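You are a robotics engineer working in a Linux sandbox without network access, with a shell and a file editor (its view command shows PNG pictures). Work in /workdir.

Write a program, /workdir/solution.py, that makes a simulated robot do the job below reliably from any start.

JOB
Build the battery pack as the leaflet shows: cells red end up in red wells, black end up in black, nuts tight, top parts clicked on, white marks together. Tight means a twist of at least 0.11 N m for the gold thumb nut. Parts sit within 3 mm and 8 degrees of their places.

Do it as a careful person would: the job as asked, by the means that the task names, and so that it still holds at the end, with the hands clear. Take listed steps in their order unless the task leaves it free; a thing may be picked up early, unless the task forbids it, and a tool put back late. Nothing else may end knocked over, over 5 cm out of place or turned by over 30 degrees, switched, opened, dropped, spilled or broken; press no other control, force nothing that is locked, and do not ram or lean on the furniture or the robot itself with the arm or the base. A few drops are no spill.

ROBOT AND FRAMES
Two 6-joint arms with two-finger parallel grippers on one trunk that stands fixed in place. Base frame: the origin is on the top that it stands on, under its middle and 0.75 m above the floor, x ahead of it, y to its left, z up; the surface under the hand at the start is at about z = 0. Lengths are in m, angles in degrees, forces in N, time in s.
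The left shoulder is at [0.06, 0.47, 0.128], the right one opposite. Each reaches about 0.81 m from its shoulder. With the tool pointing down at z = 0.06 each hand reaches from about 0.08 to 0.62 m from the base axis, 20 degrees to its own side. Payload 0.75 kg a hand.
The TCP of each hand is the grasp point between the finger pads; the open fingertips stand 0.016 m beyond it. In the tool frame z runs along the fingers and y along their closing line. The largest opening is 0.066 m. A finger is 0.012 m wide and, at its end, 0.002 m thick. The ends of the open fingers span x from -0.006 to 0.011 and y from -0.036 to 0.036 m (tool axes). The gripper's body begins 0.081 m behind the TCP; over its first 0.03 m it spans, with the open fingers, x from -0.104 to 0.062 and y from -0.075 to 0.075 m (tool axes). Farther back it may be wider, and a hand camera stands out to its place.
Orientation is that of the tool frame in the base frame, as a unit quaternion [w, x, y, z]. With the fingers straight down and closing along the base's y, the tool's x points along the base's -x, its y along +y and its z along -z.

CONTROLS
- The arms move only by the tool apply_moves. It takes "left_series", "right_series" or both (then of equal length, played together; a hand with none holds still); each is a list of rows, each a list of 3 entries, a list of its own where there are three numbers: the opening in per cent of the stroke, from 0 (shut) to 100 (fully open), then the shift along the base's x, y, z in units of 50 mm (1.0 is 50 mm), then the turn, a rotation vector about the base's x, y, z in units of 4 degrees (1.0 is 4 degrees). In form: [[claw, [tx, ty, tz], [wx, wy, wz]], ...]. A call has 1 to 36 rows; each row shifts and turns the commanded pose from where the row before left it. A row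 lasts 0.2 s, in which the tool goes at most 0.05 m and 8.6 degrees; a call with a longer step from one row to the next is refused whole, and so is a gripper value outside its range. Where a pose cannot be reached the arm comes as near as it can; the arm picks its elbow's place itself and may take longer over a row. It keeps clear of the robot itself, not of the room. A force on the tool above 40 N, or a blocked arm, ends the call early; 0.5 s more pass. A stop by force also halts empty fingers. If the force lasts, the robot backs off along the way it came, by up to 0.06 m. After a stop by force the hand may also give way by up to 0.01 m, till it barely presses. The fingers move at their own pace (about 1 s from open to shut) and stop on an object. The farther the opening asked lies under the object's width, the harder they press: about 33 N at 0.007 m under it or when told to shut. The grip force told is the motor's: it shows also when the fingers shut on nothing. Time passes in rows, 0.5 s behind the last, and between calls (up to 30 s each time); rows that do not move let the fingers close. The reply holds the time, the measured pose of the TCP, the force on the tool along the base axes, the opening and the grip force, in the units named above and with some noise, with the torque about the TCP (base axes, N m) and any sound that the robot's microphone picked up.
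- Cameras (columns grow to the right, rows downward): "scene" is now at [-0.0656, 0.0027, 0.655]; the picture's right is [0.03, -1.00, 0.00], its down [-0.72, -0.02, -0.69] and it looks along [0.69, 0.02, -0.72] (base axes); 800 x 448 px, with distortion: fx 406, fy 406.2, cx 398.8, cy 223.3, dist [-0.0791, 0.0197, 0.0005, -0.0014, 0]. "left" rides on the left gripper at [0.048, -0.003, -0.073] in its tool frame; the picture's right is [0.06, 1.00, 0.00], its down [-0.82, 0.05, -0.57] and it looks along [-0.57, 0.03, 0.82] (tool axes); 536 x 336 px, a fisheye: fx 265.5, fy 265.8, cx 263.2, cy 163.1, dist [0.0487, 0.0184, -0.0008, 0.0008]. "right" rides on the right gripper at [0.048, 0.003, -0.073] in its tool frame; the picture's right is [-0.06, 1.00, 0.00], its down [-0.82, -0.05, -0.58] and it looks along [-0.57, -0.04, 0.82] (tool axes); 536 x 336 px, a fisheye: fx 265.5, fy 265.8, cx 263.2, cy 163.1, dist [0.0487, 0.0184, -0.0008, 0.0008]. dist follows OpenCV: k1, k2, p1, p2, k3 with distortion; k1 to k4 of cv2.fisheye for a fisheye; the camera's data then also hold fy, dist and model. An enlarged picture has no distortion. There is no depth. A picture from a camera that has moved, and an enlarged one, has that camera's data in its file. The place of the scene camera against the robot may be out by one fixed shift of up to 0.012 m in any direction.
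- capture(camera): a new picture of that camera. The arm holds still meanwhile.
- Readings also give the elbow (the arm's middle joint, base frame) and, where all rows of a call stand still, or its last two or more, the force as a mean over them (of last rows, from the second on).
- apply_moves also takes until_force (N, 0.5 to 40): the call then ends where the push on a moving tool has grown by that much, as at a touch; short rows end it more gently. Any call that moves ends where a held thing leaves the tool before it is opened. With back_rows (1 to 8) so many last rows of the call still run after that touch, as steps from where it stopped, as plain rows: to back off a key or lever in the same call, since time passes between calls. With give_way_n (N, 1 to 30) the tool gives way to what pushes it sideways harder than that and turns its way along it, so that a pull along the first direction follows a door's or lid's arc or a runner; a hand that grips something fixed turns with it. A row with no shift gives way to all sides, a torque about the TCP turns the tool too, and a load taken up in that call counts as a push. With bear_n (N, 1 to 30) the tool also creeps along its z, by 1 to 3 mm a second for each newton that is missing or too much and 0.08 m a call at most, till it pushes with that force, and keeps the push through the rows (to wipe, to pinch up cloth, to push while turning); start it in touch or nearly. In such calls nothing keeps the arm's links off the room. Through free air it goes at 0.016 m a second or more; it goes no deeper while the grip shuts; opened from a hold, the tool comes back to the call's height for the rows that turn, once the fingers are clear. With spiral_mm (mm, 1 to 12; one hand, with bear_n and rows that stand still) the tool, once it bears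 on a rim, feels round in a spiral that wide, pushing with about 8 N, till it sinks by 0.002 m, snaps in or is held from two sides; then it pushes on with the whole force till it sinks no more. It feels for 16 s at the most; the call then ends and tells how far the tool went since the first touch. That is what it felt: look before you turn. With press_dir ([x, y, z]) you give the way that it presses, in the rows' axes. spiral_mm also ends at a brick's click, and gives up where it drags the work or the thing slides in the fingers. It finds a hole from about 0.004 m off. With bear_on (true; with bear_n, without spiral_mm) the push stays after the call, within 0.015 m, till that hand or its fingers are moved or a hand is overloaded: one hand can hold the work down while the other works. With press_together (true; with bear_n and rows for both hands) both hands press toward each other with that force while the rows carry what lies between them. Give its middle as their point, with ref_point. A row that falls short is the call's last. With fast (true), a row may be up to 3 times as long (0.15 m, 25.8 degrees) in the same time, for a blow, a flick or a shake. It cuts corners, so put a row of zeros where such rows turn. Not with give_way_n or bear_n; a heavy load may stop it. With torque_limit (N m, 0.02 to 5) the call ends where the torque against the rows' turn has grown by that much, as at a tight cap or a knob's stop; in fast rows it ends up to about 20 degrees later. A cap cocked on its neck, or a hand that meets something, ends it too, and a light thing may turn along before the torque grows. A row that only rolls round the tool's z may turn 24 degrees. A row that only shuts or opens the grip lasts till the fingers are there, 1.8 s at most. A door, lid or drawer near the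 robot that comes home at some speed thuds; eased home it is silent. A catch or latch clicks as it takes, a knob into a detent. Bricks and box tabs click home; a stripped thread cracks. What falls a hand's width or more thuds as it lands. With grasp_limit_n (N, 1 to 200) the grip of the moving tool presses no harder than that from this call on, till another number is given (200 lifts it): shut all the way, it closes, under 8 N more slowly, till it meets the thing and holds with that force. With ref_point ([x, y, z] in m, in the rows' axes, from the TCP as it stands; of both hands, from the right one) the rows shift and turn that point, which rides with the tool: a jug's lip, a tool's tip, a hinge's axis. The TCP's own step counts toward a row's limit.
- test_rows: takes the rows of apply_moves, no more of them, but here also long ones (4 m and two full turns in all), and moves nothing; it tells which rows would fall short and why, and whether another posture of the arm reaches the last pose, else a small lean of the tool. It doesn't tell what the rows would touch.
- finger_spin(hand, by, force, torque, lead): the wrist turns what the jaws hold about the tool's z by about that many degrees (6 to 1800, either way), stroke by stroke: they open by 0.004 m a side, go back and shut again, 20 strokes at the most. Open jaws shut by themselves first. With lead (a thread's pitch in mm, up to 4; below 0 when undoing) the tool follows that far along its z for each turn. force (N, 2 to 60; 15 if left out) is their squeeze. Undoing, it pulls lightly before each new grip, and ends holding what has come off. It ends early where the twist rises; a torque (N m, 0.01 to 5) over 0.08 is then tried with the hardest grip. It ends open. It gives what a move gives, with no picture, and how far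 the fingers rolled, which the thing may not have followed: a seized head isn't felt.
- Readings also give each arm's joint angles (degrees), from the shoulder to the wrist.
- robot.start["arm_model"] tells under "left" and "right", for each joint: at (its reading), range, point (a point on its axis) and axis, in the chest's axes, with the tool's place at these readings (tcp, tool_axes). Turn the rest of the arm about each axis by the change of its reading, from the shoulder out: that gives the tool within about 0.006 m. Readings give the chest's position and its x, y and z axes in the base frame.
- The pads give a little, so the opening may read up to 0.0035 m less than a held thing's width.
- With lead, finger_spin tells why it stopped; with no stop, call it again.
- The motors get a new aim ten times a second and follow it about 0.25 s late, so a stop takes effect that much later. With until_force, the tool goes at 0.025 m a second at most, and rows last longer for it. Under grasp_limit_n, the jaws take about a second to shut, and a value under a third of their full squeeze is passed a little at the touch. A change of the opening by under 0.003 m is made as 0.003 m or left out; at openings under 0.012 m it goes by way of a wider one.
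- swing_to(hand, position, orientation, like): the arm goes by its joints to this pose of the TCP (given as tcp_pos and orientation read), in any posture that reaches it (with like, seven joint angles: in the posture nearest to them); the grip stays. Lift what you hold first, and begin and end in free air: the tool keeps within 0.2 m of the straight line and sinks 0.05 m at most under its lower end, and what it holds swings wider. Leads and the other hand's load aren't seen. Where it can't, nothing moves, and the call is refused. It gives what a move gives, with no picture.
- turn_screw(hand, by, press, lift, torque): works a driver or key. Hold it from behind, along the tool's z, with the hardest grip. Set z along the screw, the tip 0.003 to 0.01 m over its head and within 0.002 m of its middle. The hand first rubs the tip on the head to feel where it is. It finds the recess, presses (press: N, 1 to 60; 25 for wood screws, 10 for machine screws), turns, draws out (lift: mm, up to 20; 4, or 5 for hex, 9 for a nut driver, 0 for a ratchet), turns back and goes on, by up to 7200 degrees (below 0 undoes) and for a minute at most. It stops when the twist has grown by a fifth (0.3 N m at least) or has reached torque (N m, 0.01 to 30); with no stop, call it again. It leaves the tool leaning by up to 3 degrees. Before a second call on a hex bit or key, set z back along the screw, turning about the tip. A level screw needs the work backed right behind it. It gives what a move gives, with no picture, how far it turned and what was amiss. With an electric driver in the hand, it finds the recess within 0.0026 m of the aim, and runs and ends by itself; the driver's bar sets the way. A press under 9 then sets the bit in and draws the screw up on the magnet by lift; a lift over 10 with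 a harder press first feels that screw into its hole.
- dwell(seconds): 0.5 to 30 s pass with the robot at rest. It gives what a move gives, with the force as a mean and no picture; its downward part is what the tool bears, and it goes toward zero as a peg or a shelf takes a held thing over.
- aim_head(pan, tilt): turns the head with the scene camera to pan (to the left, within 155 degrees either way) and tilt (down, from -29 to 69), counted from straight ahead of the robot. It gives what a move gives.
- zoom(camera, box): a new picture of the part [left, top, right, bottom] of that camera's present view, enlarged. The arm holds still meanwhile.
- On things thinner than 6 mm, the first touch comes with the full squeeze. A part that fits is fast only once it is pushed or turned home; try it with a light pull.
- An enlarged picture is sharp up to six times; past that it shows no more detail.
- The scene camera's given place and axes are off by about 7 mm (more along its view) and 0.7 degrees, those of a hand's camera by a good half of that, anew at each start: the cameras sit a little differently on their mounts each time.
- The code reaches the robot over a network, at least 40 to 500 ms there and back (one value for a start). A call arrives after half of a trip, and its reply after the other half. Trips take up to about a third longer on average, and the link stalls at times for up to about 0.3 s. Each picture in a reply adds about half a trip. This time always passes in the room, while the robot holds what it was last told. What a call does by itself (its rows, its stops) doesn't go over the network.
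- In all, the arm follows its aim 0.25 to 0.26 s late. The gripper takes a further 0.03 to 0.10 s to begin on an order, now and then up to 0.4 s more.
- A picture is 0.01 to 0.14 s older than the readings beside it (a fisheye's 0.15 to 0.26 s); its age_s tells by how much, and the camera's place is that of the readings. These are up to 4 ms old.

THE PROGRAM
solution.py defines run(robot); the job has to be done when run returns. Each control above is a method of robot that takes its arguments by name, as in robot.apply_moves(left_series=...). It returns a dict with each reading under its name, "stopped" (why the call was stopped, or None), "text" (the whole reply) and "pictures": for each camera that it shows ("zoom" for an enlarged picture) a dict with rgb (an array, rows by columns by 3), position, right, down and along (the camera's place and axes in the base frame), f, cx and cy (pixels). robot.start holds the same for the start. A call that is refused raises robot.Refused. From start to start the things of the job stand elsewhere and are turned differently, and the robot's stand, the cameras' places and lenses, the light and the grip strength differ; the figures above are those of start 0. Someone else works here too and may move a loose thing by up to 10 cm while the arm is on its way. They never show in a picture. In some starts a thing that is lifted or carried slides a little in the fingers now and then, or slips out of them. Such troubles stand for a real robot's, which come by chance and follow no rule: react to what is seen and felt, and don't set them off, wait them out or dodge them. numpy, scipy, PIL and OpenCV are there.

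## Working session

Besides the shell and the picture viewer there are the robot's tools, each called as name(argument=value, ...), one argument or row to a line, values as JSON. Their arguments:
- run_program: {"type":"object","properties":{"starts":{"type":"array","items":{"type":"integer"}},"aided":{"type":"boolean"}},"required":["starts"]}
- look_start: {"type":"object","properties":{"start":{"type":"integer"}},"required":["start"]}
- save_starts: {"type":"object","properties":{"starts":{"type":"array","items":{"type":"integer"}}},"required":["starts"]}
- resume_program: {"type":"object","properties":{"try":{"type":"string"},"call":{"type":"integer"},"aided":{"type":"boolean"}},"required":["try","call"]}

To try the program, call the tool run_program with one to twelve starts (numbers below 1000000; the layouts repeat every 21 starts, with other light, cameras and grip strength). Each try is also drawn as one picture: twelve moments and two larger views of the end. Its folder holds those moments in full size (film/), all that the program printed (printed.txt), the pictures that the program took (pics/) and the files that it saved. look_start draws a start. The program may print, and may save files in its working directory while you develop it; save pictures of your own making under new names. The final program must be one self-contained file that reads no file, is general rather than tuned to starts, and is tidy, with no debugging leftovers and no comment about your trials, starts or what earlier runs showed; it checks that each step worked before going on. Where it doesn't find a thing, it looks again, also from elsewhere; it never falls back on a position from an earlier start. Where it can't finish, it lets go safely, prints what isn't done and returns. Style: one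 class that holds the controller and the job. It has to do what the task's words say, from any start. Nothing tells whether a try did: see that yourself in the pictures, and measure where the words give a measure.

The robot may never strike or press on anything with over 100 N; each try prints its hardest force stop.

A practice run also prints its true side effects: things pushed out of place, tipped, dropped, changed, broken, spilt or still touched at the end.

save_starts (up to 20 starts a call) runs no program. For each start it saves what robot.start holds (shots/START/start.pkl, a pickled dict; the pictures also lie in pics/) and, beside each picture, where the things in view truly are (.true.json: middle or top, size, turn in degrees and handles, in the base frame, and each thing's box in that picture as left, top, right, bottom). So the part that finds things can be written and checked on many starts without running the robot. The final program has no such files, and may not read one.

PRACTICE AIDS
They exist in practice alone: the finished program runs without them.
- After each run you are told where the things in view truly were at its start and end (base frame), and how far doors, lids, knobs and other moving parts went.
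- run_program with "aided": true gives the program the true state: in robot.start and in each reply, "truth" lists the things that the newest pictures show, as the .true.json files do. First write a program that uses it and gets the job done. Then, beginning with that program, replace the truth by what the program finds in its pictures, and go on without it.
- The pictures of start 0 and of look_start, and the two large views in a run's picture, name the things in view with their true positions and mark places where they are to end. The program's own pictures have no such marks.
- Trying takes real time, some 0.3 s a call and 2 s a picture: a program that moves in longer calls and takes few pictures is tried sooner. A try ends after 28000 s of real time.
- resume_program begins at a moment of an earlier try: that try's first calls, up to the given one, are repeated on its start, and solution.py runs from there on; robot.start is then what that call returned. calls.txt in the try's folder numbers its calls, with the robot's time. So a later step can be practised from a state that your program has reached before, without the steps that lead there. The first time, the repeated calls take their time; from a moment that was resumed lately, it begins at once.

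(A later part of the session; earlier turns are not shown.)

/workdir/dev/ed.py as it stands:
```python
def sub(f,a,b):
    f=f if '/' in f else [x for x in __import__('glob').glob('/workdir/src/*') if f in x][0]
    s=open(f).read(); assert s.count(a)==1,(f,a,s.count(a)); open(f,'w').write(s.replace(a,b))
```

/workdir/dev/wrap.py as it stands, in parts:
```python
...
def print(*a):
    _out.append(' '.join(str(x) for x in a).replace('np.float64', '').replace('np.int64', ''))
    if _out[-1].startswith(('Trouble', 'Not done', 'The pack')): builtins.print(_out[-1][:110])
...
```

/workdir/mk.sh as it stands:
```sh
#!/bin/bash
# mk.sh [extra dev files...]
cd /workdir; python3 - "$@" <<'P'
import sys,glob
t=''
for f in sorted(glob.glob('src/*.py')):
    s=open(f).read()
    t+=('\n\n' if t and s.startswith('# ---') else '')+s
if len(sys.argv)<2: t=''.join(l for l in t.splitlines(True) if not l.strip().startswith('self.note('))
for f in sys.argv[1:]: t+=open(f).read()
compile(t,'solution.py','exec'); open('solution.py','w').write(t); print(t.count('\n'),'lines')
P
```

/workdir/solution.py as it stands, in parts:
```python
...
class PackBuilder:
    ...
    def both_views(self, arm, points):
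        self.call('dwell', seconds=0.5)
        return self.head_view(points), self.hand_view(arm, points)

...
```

```bash
cd /workdir && tail -c 80 src/10_geometry.py | od -c | tail -4; head -c 80 src/20_arm.py | od -c | head -3; for f in src/*.py; do echo $f; head -n 2 $f | cut -c1-60; echo ...; tail -n 1 $f| cut -c1-60; done; cat src/30_vision.py src/35_search.py
```

```text
0000040   i   n   d   e   x  \n                   r   e   t   u   r   n
0000060       d   e   p   t   h   ,       c   o   l   o   u   r   ,    
0000100   n   o   r   m   a   l   ,       w   h   i   c   h  \n  \n  \n
0000120
0000000   #       -   -   -   -   -   -   -   -   -   -   -   -   -   -
0000020   -   -   -   -   -   -   -   -   -   -   -   -   -   -   -   -
*
src/10_geometry.py
"""Builds the six-cell battery pack with two arms, guided by

...

src/20_arm.py
# ----------------------------------------------------------

...
    return value.min(), stops
src/25_parts.py
# ----------------------------------------------------------

...
             target_place('the dust cap', CAP, [*STUD_AT, CO
src/30_vision.py
# ----------------------------------------------------------

...
        part.T, part.score = (part.T, score) if score > part
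src/35_search.py
# ----------------------------------------------------------

...
    return max(found, key=lambda guess: guess.score).T
src/40_class.py
# ----------------------------------------------------------

...
        arm.calibrated = sightings > 1 and apart(stood, self
src/45_handling.py

    # ------------------------------------------------------
...
        self.confirm(arm, nut, tight)
src/50_job.py

    # ------------------------------------------------------
...
    PackBuilder(robot).build()
# ---------------------------------------------------------------- vision

SWELL = 0.4


def camera_pose(picture):
    u, _, vt = np.linalg.svd(np.column_stack([picture['right'], picture['down'], picture['along']]))
    return pose(1000 * np.array(picture['position']), u @ vt)


def zoom_box(picture, points):
    """The part of a camera's distorted picture that holds these points of its frame."""
    k, size = picture['dist'], np.array(picture['rgb'].shape[1::-1])
    out, ahead = norm(points[:, :2], axis=1, keepdims=True) + 1e-9, points[:, 2:]
    r = np.minimum(np.arctan2(out, ahead), 1) if len(k) == 4 else np.minimum(out / np.maximum(ahead, 1), 1.5)
    distorted = r * (1 + k[0] * r ** 2 + k[1] * r ** 4)
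    pixels = [picture['cx'], picture['cy']] + picture['f'] * distorted * points[:, :2] / out
    low, high = np.clip([pixels.min(0), pixels.max(0)], 0, size)
    half = np.maximum((high - low) / 2, 40)
    centre = np.clip((low + high) / 2, half, size - half)
    return [int(edge) for edge in np.r_[centre - half, centre + half]]


def make_view(picture, T, scene, tints):
    """A pinhole picture of a scene from camera pose T, balanced so that the tray comes out mid grey.

    tints gathers the tray's colour in the pictures of this camera. Where little of the tray shows, anything dull
    stands in for its brightness, and also for its colour as long as that is unknown.
    """
    rgb = picture['rgb'].astype(np.float32)
    view = Record(T=T, scene=scene, f=picture['f'], centre=np.array([picture['cx'], picture['cy']]),
                  size=np.array(rgb.shape[1::-1]), shares={})
    columns, rows = np.mgrid[4:view.size[0]:12, 4:view.size[1]:12].reshape(2, -1)
    grey = cast(scene, T[:3, 3], sight(view, np.c_[columns, rows]))[1] == GREY
    if grey.mean() > 0.25:
        tints.append(unit(np.median(rgb[rows, columns][grey], axis=0)) * np.sqrt(3))
    gain = 1 / np.median(tints or [np.ones(3)], axis=0)
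    few = gain * rgb[rows, columns]
    if grey.mean() <= 0.25:
        value = few.max(1)
        grey = (value - few.min(1) < 0.17 * value) & (value > 62) & (value < 215)
    if grey.mean() > 0.03:
        gain *= 128 / np.median(few[grey], axis=None if tints else 0)
    view.rgb, view.ceiling = cv2.GaussianBlur(np.float32(gain) * rgb, (0, 0), 0.7), np.float32(255 * gain)
    return view


def project(view, points):
    p = place(inverse(view.T), points)
    return view.centre + view.f * p[..., :2] / np.maximum(p[..., 2:], 1)


def sight(view, pixels):
    """The unit rays through pixels."""
    p = (np.asarray(pixels, float) - view.centre) / view.f
    return unit(np.concatenate([p, np.ones_like(p[..., :1])], -1)) @ view.T[:3, :3].T


def at_height(view, pixels, z):
    rays = sight(view, pixels)
    return view.T[:3, 3] + rays * (z - view.T[2, 3]) / np.minimum(rays[..., 2:], -1e-3)


def in_frame(view, pixels, margin=3):
    return ((pixels > margin) & (pixels < view.size - 1 - margin)).all(-1)


def pixels_per_mm(view, point):
    return view.f / max((point - view.T[:3, 3]) @ view.T[:3, 2], 20)


def among(thing, things):
    return any(thing is other for other in things)


def colour_shares(rgb, ceiling):
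    """How well each pixel of a float image fits each colour class, from 0 to 1, along a new last axis.

    A channel that is at its ceiling is overexposed, and is taken to be brighter than it shows.
    """
    rgb = rgb * (1 + 0.2 * ramp(rgb / ceiling, 0.95, 0.995))
    hue, saturation, value = cv2.split(cv2.cvtColor(rgb, cv2.COLOR_RGB2HSV))
    lit = ramp(saturation * value, 8, 22)

    def vivid(centre, width, least):
        return ramp(np.abs(wrap(hue - centre)), width + 7, width) * ramp(saturation, least - 0.12, least + 0.05) * lit

    plain = 1 - ramp(saturation, 0.2, 0.38) * lit
    green = np.maximum(vivid(130, 14, 0.52), vivid(133, 10, 0.3) * ramp(saturation * value, 36, 50))
    shares = [vivid(357, 11, 0.33), vivid(27, 11, 0.35), vivid(54, 17, 0.36), vivid(49, 9, 0.42), green,
              vivid(187, 12, 0.45), vivid(226, 14, 0.35), plain * ramp(value, 85, 165), plain * ramp(value, 115, 70),
              plain * ramp(value, 20, 45) * ramp(value, 225, 180), plain,
              vivid(150, 18, 0.18), np.ones_like(hue)]
    return np.stack(shares, -1)


def coarse_shares(view, cell):
    """The colour shares of the view in square cells of so many pixels, with a stricter white."""
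    if cell not in view.shares:
        width, height = view.size // cell
        small = cv2.resize(view.rgb[:height * cell, :width * cell], (width, height), interpolation=cv2.INTER_AREA)
        shares = colour_shares(small, view.ceiling).astype(np.float32)
        shares[..., WHITE] *= ramp(small.max(2), 145, 180)
        view.shares[cell] = shares
    return view.shares[cell]


def visible_edges(view, thing):
    """The body's edge points that the view should show, with what it should show to either side of them."""
    eye = view.T[:3, 3]
    local, tangents = outline(thing.shape, place(inverse(thing.T), eye))
    points = place(thing.T, local)
    pixels = project(view, points)
    index = np.flatnonzero(in_frame(view, pixels, 6) & ((points - eye) @ view.T[:3, 2] > 25))
    distance = norm(points[index] - eye, axis=1)
    index = index[cast(view.scene, eye, unit(points[index] - eye))[0] > distance - 0.5]
    along = unit(project(view, points[index] + 0.1 * tangents[index] @ thing.T[:3, :3].T) - pixels[index])
    across = along[:, ::-1] * [1, -1]
    slot = np.c_[pixels[index] // 5, np.abs(along[:, 0]) > 0.7]
    single = np.unique(slot, axis=0, return_index=True)[1]
    index, across = index[single], across[single]
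    beside = np.vstack([pixels[index] + side * across for side in (-2, 2)])
    _, colours, normals, _ = cast(view.scene, eye, sight(view, beside))
    colours, normals = colours.reshape(2, -1), normals.reshape(2, -1, 3)
    shade = BRIGHTNESS[colours] * (0.5 + 0.5 * np.maximum(normals[..., 2], 0))
    alike = (normals[0] * normals[1]).sum(1) > 0.7
    creased = ~alike & (np.abs(shade[0] - shade[1]) > 0.15 * shade.max(0)) & ~np.isin(colours[0], (BLACK, GOLD))
    keep = (colours[0] != colours[1]) | creased
    plain = np.isin(colours, (BLACK, GREY, WHITE)).all(0) | (colours[0] == colours[1])
    contrast = np.log(shade[1] / shade[0])
    rise = np.where(plain & (np.abs(contrast) > 0.3), np.sign(contrast), 0)
    return Record(local=local[index[keep]], across=across[keep], colours=colours[:, keep], rise=rise[keep])


def edge_scores(view, pixels, edges, reach):
    """How much the picture looks like each expected edge, at each whole step across it within reach."""
    steps = np.arange(-reach - 4, reach + 5)
    along = edges.across[:, ::-1] * [1, -1]
    grid = pixels[:, None] + steps[:, None] * edges.across[:, None]
    profile = sum(cv2.remap(view.rgb, (grid + s * along[:, None]).astype(np.float32), None, cv2.INTER_LINEAR,
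                            borderMode=cv2.BORDER_REPLICATE) for s in (-1.3, 0, 1.3)) / 3
    change = (profile[:, 2:] - profile[:, :-2]) / 2
    slope = norm(change, axis=2)
    shares = colour_shares(profile, view.ceiling)
    shares[..., [GOLD, MAT]] = np.maximum(shares[..., [GOLD, MAT]], 0.6)  # gold mirrors, and cameras bleach the mat
    rows = np.arange(len(pixels))
    before, after = shares[rows, 1:-7, edges.colours[0]], shares[rows, 7:-1, edges.colours[1]]
    swapped = shares[rows, 1:-7, edges.colours[1]] * shares[rows, 7:-1, edges.colours[0]]
    differ = ((edges.colours[0] != edges.colours[1]) & (edges.rise == 0))[:, None]
    inner = slope[:, 3:-3]
    score = inner / (inner + 6) * ramp(inner, 1.2, 2.5) * (0.12 + 0.88 * before) * (0.12 + 0.88 * after)
    score *= np.where(differ, 1 - 0.7 * swapped, 1) * (change[:, 3:-3].sum(2) * edges.rise[:, None] >= 0)
    return score, slope[:, 2:-2]


def find_edges(view, thing, reach):
    """The body's visible edge points, with where the picture shows each of them and how surely."""
    edges = visible_edges(view, thing)
    edges.pixels, edges.sure, edges.reach = project(view, place(thing.T, edges.local)), np.zeros(0), reach
    if len(edges.local):
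        score, slope = edge_scores(view, edges.pixels, edges, reach)
        steps = np.arange(-reach, reach + 1)
        score = score * (slope[:, 1:-1] >= np.maximum(slope[:, :-2], slope[:, 2:]))
        best = (score * np.exp(-0.4 * (steps / reach) ** 2)).argmax(1)
        rows = np.arange(len(best))
        a, b, c = (slope[rows, best + k] for k in range(3))
        offset = steps[best] + np.clip(0.5 * (a - c) / np.minimum(a - 2 * b + c, -1e-6), -0.5, 0.5)
        edges.pixels += offset[:, None] * edges.across
        edges.sure = np.where(score[rows, best] > 0.06, score[rows, best], 0)
    return edges


def edge_errors(view, thing, edges):
    return ((edges.pixels - project(view, place(thing.T, edges.local))) * edges.across).sum(1)


def agreement(views, *things):
    """The share of the bodies' expected edges that the views show, and the number of those expected."""
    hits = []
    for view, thing in itertools.product(views, things):
        edges = find_edges(view, thing, 3)
        slack = np.clip(0.45 * pixels_per_mm(view, middle(thing)), 1.4, 2.5)
        hits += list((edges.sure > 0.12) & (np.abs(edge_errors(view, thing, edges)) < slack))
    return sum(hits) / (len(hits) + 2), len(hits)


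def darkness(view, thing, shifts):
    """How much darker the picture is just inside a black body's outline than outside, for each shift of the view."""
    edges = visible_edges(view, thing)
    outward = np.where(edges.colours[0] == BLACK, 4, -4)[:, None] * edges.across
    pixels = project(view, place(thing.T, edges.local) - shifts[:, None])
    shade = np.log(cv2.GaussianBlur(view.rgb.max(2), (0, 0), 1.5) + 8)
    inside, outside = (cv2.remap(shade, (pixels + side * outward).astype(np.float32), None, cv2.INTER_LINEAR,
                                 borderMode=cv2.BORDER_REPLICATE) for side in (-1, 1))
    return np.clip(outside - inside, -0.3, 1).sum(1)


def freedom(members, pivot, shift, twist):
    """One unknown motion of bodies or views, with its expected shift and twist about a pivot."""
    spread = np.r_[np.ones(3) * shift, np.ones(3) * twist]
    return Record(members=members, pivot=np.array(pivot, float), step=np.zeros(6), prior=np.diag(spread ** 2))


def adjust(matches, freedoms, strictness):
    """One robust least-squares step of the freedoms toward matched edge points."""
    H = block_diag(*[inverse(f.prior) for f in freedoms])
    g = -H @ np.concatenate([f.step for f in freedoms])
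    for view, thing, edges in matches:
        points, error = place(thing.T, edges.local), edge_errors(view, thing, edges)
        seen = place(inverse(view.T), points)
        pull = np.c_[edges.across, -(edges.across * seen[:, :2]).sum(1) / seen[:, 2]]
        pull = (pull * view.f / seen[:, 2:]) @ view.T[:3, :3].T
        J = np.zeros((len(points), len(g)))
        for k, f in enumerate(freedoms):
            sign = among(thing, f.members) - among(view, f.members)
            if sign:
                J[:, 6 * k:6 * k + 6] = sign * np.c_[pull, np.radians(np.cross(points - f.pivot, pull))]
        tolerance = edges.reach / strictness
        weight = edges.sure / (1 + (error / tolerance) ** 2) ** 2
        weight *= 60 / (60 + weight.sum()) * 3 / max(tolerance, 1) ** 2
        # Rounded and mirroring edges make a body seem a little too large or too small, which must not pass for range.
        swell = ((edges.pixels - project(view, middle(thing))) * edges.across).sum(1) * SWELL / thing.shape.radius
        weighted = J.T * weight - np.outer(J.T @ (weight * swell), weight * swell) / (1 + weight @ swell ** 2)
        H += weighted @ J
        g += weighted @ error
    covariance = inverse(H)
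    for k, (f, step) in enumerate(zip(freedoms, (covariance @ g).reshape(-1, 6))):
        motion = shifted(about(f.pivot, step[3:]), step[:3])
        for member in f.members:
            member.T = motion @ member.T
        f.step, f.pivot = f.step + step, f.pivot + step[:3]
        f.doubt = covariance[6 * k:6 * k + 6, 6 * k:6 * k + 6]


def fit(pairs, freedoms, reach):
    """Moves the freedoms till the edges of each (view, body) pair lie on those of the picture, within reach."""
    for share in (1, 0.7, 0.4, 0.2, 0):
        matches = [(view, thing, find_edges(view, thing, int(np.clip(
            share * reach * pixels_per_mm(view, middle(thing)), 3, 24)))) for view, thing in pairs]
        for strictness in (1.7, 2.5, 3.3):
            adjust(matches, freedoms, strictness)


def best_shift(view, bodies, reach):
    """The shift in pixels, within reach, that lays the bodies' colours best over the picture, and how well."""
    pixels = project(view, np.vstack([place(b.T, b.shape.points) for b in bodies]))
    low, high = np.maximum(pixels.min(0) - 12, 0), np.minimum(pixels.max(0) + 12, view.size - 1)
    if (high - low < 12).any():
        return np.zeros(2), 0.0
    cell = int(np.clip(np.sqrt(np.prod(high - low)) / 45, 2, 6))
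    shares = coarse_shares(view, cell)
    low, high = (low // cell).astype(int), np.minimum(high // cell, np.array(shares.shape[1::-1]) - 1).astype(int)
    grid = np.stack(np.meshgrid(*map(np.arange, low, high + 1)), -1)
    _, colour, _, which = cast(view.scene, view.T[:3, 3], sight(view, (grid.reshape(-1, 2) + 0.5) * cell - 0.5))
    colour, which = colour.reshape(grid.shape[:2]), which.reshape(grid.shape[:2])
    own = np.isin(which, [i for i, b in enumerate(view.scene) if among(b, bodies)])
    span = int(reach // cell) + 1
    total, area = np.zeros((2 * span + 1,) * 2, np.float32), 0
    for paint in range(GREY):
        mask = (own & (colour == paint)).astype(np.float32)
        if mask.sum() > 3:
            rim = cv2.dilate(mask, np.ones((7, 7))) * (colour != paint) * (own | (colour != BLACK))
            worth = (0.4 if paint in (BLACK, WHITE) else 1) / np.sqrt(mask.sum())
            window = np.pad(shares[..., paint], span)[low[1]:high[1] + 2 * span + 1, low[0]:high[0] + 2 * span + 1]
            kernel = mask - rim * min(1, 0.8 * mask.sum() / (rim.sum() + 1))
            total += worth * cv2.matchTemplate(window, kernel.astype(np.float32), cv2.TM_CCORR)
            area += worth * mask.sum()
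    if not area:
        return np.zeros(2), 0.0
    offsets = np.stack(np.meshgrid(*[np.arange(-span, span + 1)] * 2), -1) * cell
    total = total / area * (1 - 0.1 * (offsets ** 2).sum(-1) / reach ** 2)
    best = np.unravel_index(total.argmax(), total.shape)
    return offsets[best].astype(float), float(total[best])


def rough_fit(groups, freedoms, reach):
    """Moves the freedoms till the colours of each (view, bodies) group lie over those of the picture."""
    matches = []
    for view, bodies in groups:
        edges = visible_edges(view, bodies[0])
        if len(edges.local) > 10:
            point = edges.local.mean(0)
            shift, score = best_shift(view, bodies, reach * pixels_per_mm(view, place(bodies[0].T, point)))
            if score > 0.25:
                pixel = project(view, place(bodies[0].T, point)) + shift
                matches.append((view, bodies[0], Record(local=np.array([point, point]), across=np.eye(2), reach=30,
                                                        pixels=np.array([pixel, pixel]), sure=np.full(2, 600.0))))
    for _ in range(2):
        adjust(matches, freedoms, 1)


def rate(views, part):
    """Scores how well a part fits the views; if it fits badly and is free to move, it may fit better some way off."""
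    part.score = agreement(views, part)[0]
    if part.score < 0.5 and not part.fast:
        T, free = part.T, freedom([part], middle(part), 15, 8)
        rough_fit([(view, [part]) for view in views], [free], 20)
        fit([(view, part) for view in views], [free], 6)
        score = agreement(views, part)[0]
        part.T, part.score = (part.T, score) if score > part.score + 0.1 else (T, part.score)
# ---------------------------------------------------------------- finding things

def unexplained(view):
    """A copy of the view in which the parts of its scene are painted over."""
    cell = 2
    vivid = coarse_shares(view, cell)[..., :BLACK].max(2) > 0.2
    rows, columns = np.nonzero(vivid)
    colours = cast(view.scene, view.T[:3, 3], sight(view, (np.c_[columns, rows] + 0.5) * cell - 0.5))[1]
    known = np.zeros(vivid.shape, np.uint8)
    known[rows, columns] = colours < BLACK
    known = cv2.resize(cv2.dilate(known, np.ones((3, 3))), tuple(view.size), interpolation=cv2.INTER_NEAREST)
    return Record(**{**vars(view), 'shares': {}, 'rgb': np.where(known[..., None], np.float32(128), view.rgb)})


def blobs(view, colour):
    """The middles of the patches of a colour at the height of the tray, with their areas, largest first."""
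    cell = 2
    mask = cv2.morphologyEx((coarse_shares(view, cell)[..., colour] > 0.5).astype(np.uint8), cv2.MORPH_OPEN,
                            np.ones((2, 2)))
    count, labels = cv2.connectedComponents(cv2.dilate(mask, np.ones((3, 3))))
    found = []
    for k in range(1, count):
        pixels = (np.argwhere((labels == k) & (mask > 0))[:, ::-1] + 0.5) * cell - 0.5
        point = at_height(view, pixels.mean(0), 15)
        found.append(Record(pixel=pixels.mean(0), point=point,
                            area=len(pixels) * (cell / pixels_per_mm(view, point)) ** 2))
    return sorted(found, key=lambda blob: -blob.area)


def laid(view, kind, R, pixel, floor):
    """The pose of a part, turned by R, that rests on the floor with its middle at a pixel."""
    centre = R @ kind.shape.middle
    rise = centre[2] - (kind.shape.points @ R[2]).min()
    point = at_height(view, pixel, floor(at_height(view, pixel, TRAY_FLOOR + rise)) + rise)
    return pose(point - centre, R)


def recognise(view, blob, kinds, floor):
    """The part of one of these kinds that best explains a blob; its score is the share of its edges that show."""
    scene, tried = view.scene, []
    scale = pixels_per_mm(view, blob.point)
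    for kind in kinds:
        size = kind.shape.radius
        for R in kind.rests:
            if any(part.kind is kind and part.score > 0.55 for part in tried):
                break
            guesses = []
            for yaw in range(0, 360 // len(kind.spins) if abs(R[2, 2]) > 0.9 else 360, 15):
                part = body(kind.shape, laid(view, kind, turn(yaw * Z) @ R, blob.pixel, floor), kind=kind)
                view.scene = scene + [part]
                shift, part.overlap = best_shift(view, [part], 0.8 * size * scale)
                part.T = laid(view, kind, part.T[:3, :3], blob.pixel + shift, floor)
                guesses.append(part)
            for part in sorted(guesses, key=lambda guess: -guess.overlap)[:2 if len(kind.spins) > 1 else 4]:
                view.scene = scene + [part]
                tilt = max(size / 18, 2.5)
                fit([(view, part)], [freedom([part], middle(part), [10, 10, size / 12], [tilt, tilt, 10])],
                    0.14 * size)
                share, count = agreement([view], part)
                part.score = share * min(1, best_shift(view, [part], 2)[1] + 0.3)
                part.worth = (part.score - 0.3) * np.sqrt(count) * (1 if R is kind.rests[0] else 0.75)
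                tried.append(part)
    view.scene = scene
    return max(tried, key=lambda part: part.worth)


def level(part):
    """Takes a part that seems nearly level to be level."""
    for R in part.kind.rests:
        up = part.T[:3, :3] @ R[2]
        if angle(up, Z) < 2.2:
            part.T = about(middle(part), turn_onto(up, Z)) @ part.T


def leaflet_pose(view):
    """Where the leaflet's foot best fits a patch without mat that has mat behind it and to its sides."""
    step, half = 3, LEAFLET_FOOT.high[:2]
    grid = np.moveaxis(np.mgrid[-100:520:step, -600:600:step, 0:1], 0, -1)[:, :, 0]
    red, green, _ = cv2.split(cv2.remap(cv2.blur(view.rgb, (3, 3)), project(view, grid).astype(np.float32), None,
                                        cv2.INTER_LINEAR))
    greenness = (green - red) / (green + red + 20)
    mat = ramp(greenness / np.percentile(greenness[green > 0], 80), 0.2, 0.5).astype(np.float32)
    patch = np.moveaxis(np.mgrid[-180:181:step, -270:271:step], 0, -1)
    found = []
    for yaw in range(-20, 21, 2):
        local = patch @ turn(yaw * Z)[:2, :2]
        outside = (np.abs(local) - half).max(2)
        inside, border = (band & (local[..., 0] < 20) for band in (outside < 0, np.abs(outside - 8) < 8))
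        fits = cv2.matchTemplate(mat, (border / border.sum() - inside / inside.sum()).astype(np.float32),
                                 cv2.TM_CCORR)
        i, j = np.unravel_index(fits.argmax(), fits.shape)
        found.append(Record(score=fits[i, j], T=pose(grid[i, j] - np.r_[patch[0, 0], 0], turn(yaw * Z))))
    return max(found, key=lambda guess: guess.score).T
```

```bash
cd /workdir && python3 - <<'P'
s=open('src/10_geometry.py').read().rstrip('\n')+'\n'
open('src/10_geometry.py','w').write(s)
P
./mk.sh && python3 - <<'P'
import ast,re,collections
t=open('/workdir/solution.py').read()
print('triple blank', [t[:m.start()].count('\n') for m in re.finditer(r'\n\n\n\n',t)], 'long', sum(len(l)>120 for l in t.splitlines()))
tree=ast.parse(t)
defs=[n.name for n in ast.walk(tree) if isinstance(n,(ast.FunctionDef,ast.ClassDef))]
names=collections.Counter([n.id for n in ast.walk(tree) if isinstance(n,ast.Name) and isinstance(n.ctx,ast.Load)]+[n.attr for n in ast.walk(tree) if isinstance(n,ast.Attribute) and isinstance(n.ctx,ast.Load)])
print('unused defs',[d for d in defs if not names[d]])
st={n.id for n in ast.walk(tree) if isinstance(n,ast.Name) and isinstance(n.ctx,ast.Store)}
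print('unused names',[d for d in st if not names[d]])
at={n.attr for n in ast.walk(tree) if isinstance(n,ast.Attribute) and isinstance(n.ctx,ast.Store)}
print('unused attrs',[d for d in at if not names[d]])
for f in ast.walk(tree):
    if isinstance(f,ast.FunctionDef):
        ld={n.id for n in ast.walk(f) if isinstance(n,ast.Name) and isinstance(n.ctx,ast.Load)}
        u=[n.id for n in ast.walk(f) if isinstance(n,ast.Name) and isinstance(n.ctx,ast.Store) and n.id not in ld and n.id!='_']+[a.arg for a in f.args.args if a.arg not in ld and a.arg!='self']
        if u: print(f.name,u)
print([l for l in t.splitlines() if 'note' in l or 'print(' in l or 'open(' in l])
P
md5sum solution.py; cp solution.py /tmp/final_v1.py
```

```text
2110 lines
triple blank [] long 0
unused defs ['run', '__init__']
unused names ['_']
unused attrs []
look ['head']
["            print(f'Trouble: {trouble}.')", '        print(f\'Not done: {", ".join(left)}.\' if left else \'The pack is built.\')']
e999ae3048a979dd3520f8819e973a8a  solution.py
```

```bash
cd /workdir && python3 - <<'P'
import sys
sys.path.append('/workdir/dev')
from ed import sub
sub('40_class',"        head, hand = views = self.both_views(arm, np.vstack([tips,","        _, hand = views = self.both_views(arm, np.vstack([tips,")
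P
./mk.sh && md5sum solution.py && cp solution.py /tmp/final_v1.py && grep -n "def look(" -A18 solution.py
```

```text
2110 lines
ef829d50cf02a5efbf24c5dca5027324  solution.py
1258:    def look(self, arm, part, shift, twist, reach=3, slide=0.7, also=()):
1259-        """Measures a hand, a part and the pack from both sides, in pictures that also hold other poses of the part.
1260-
1261-        shift and twist tell how far the part may be from where it is thought to be, and slide how far the pack.
1262-        """
1263-        tips = place(arm.T, around(TIP - 10 * Z, [12, arm.opening / 2 + 10, 15]))
1264-        _, hand = views = self.both_views(arm, np.vstack([tips, *[surround(part, T) for T in (part.T, *also)]]))
1265-        free, marks = self.hand_freedom(arm, hand), [mark for mark in self.landmarks() if mark is not part]
1266-        fit([*itertools.product(views, [part] + marks + arm.bodies[:2]), (hand, self.tray)],
1267-            [free, freedom([hand], hand.T[:3, 3], 0.15, 0.05), freedom([part], middle(part), shift, twist),
1268-             self.pack_freedom(slide), *[freedom([cover], middle(cover), 0.3, 0.15) for cover in marks[1:]]], reach)
1269-        share, count = agreement(views, *marks)
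1270-        if count > 120 and share < 0.25:
1271-            raise RuntimeError('the holder has moved')
1272-        rate(views, part)
1273-        self.learn(arm, free, hand)
1274-        return views
1275-
1276-    def floor(self, point):
```

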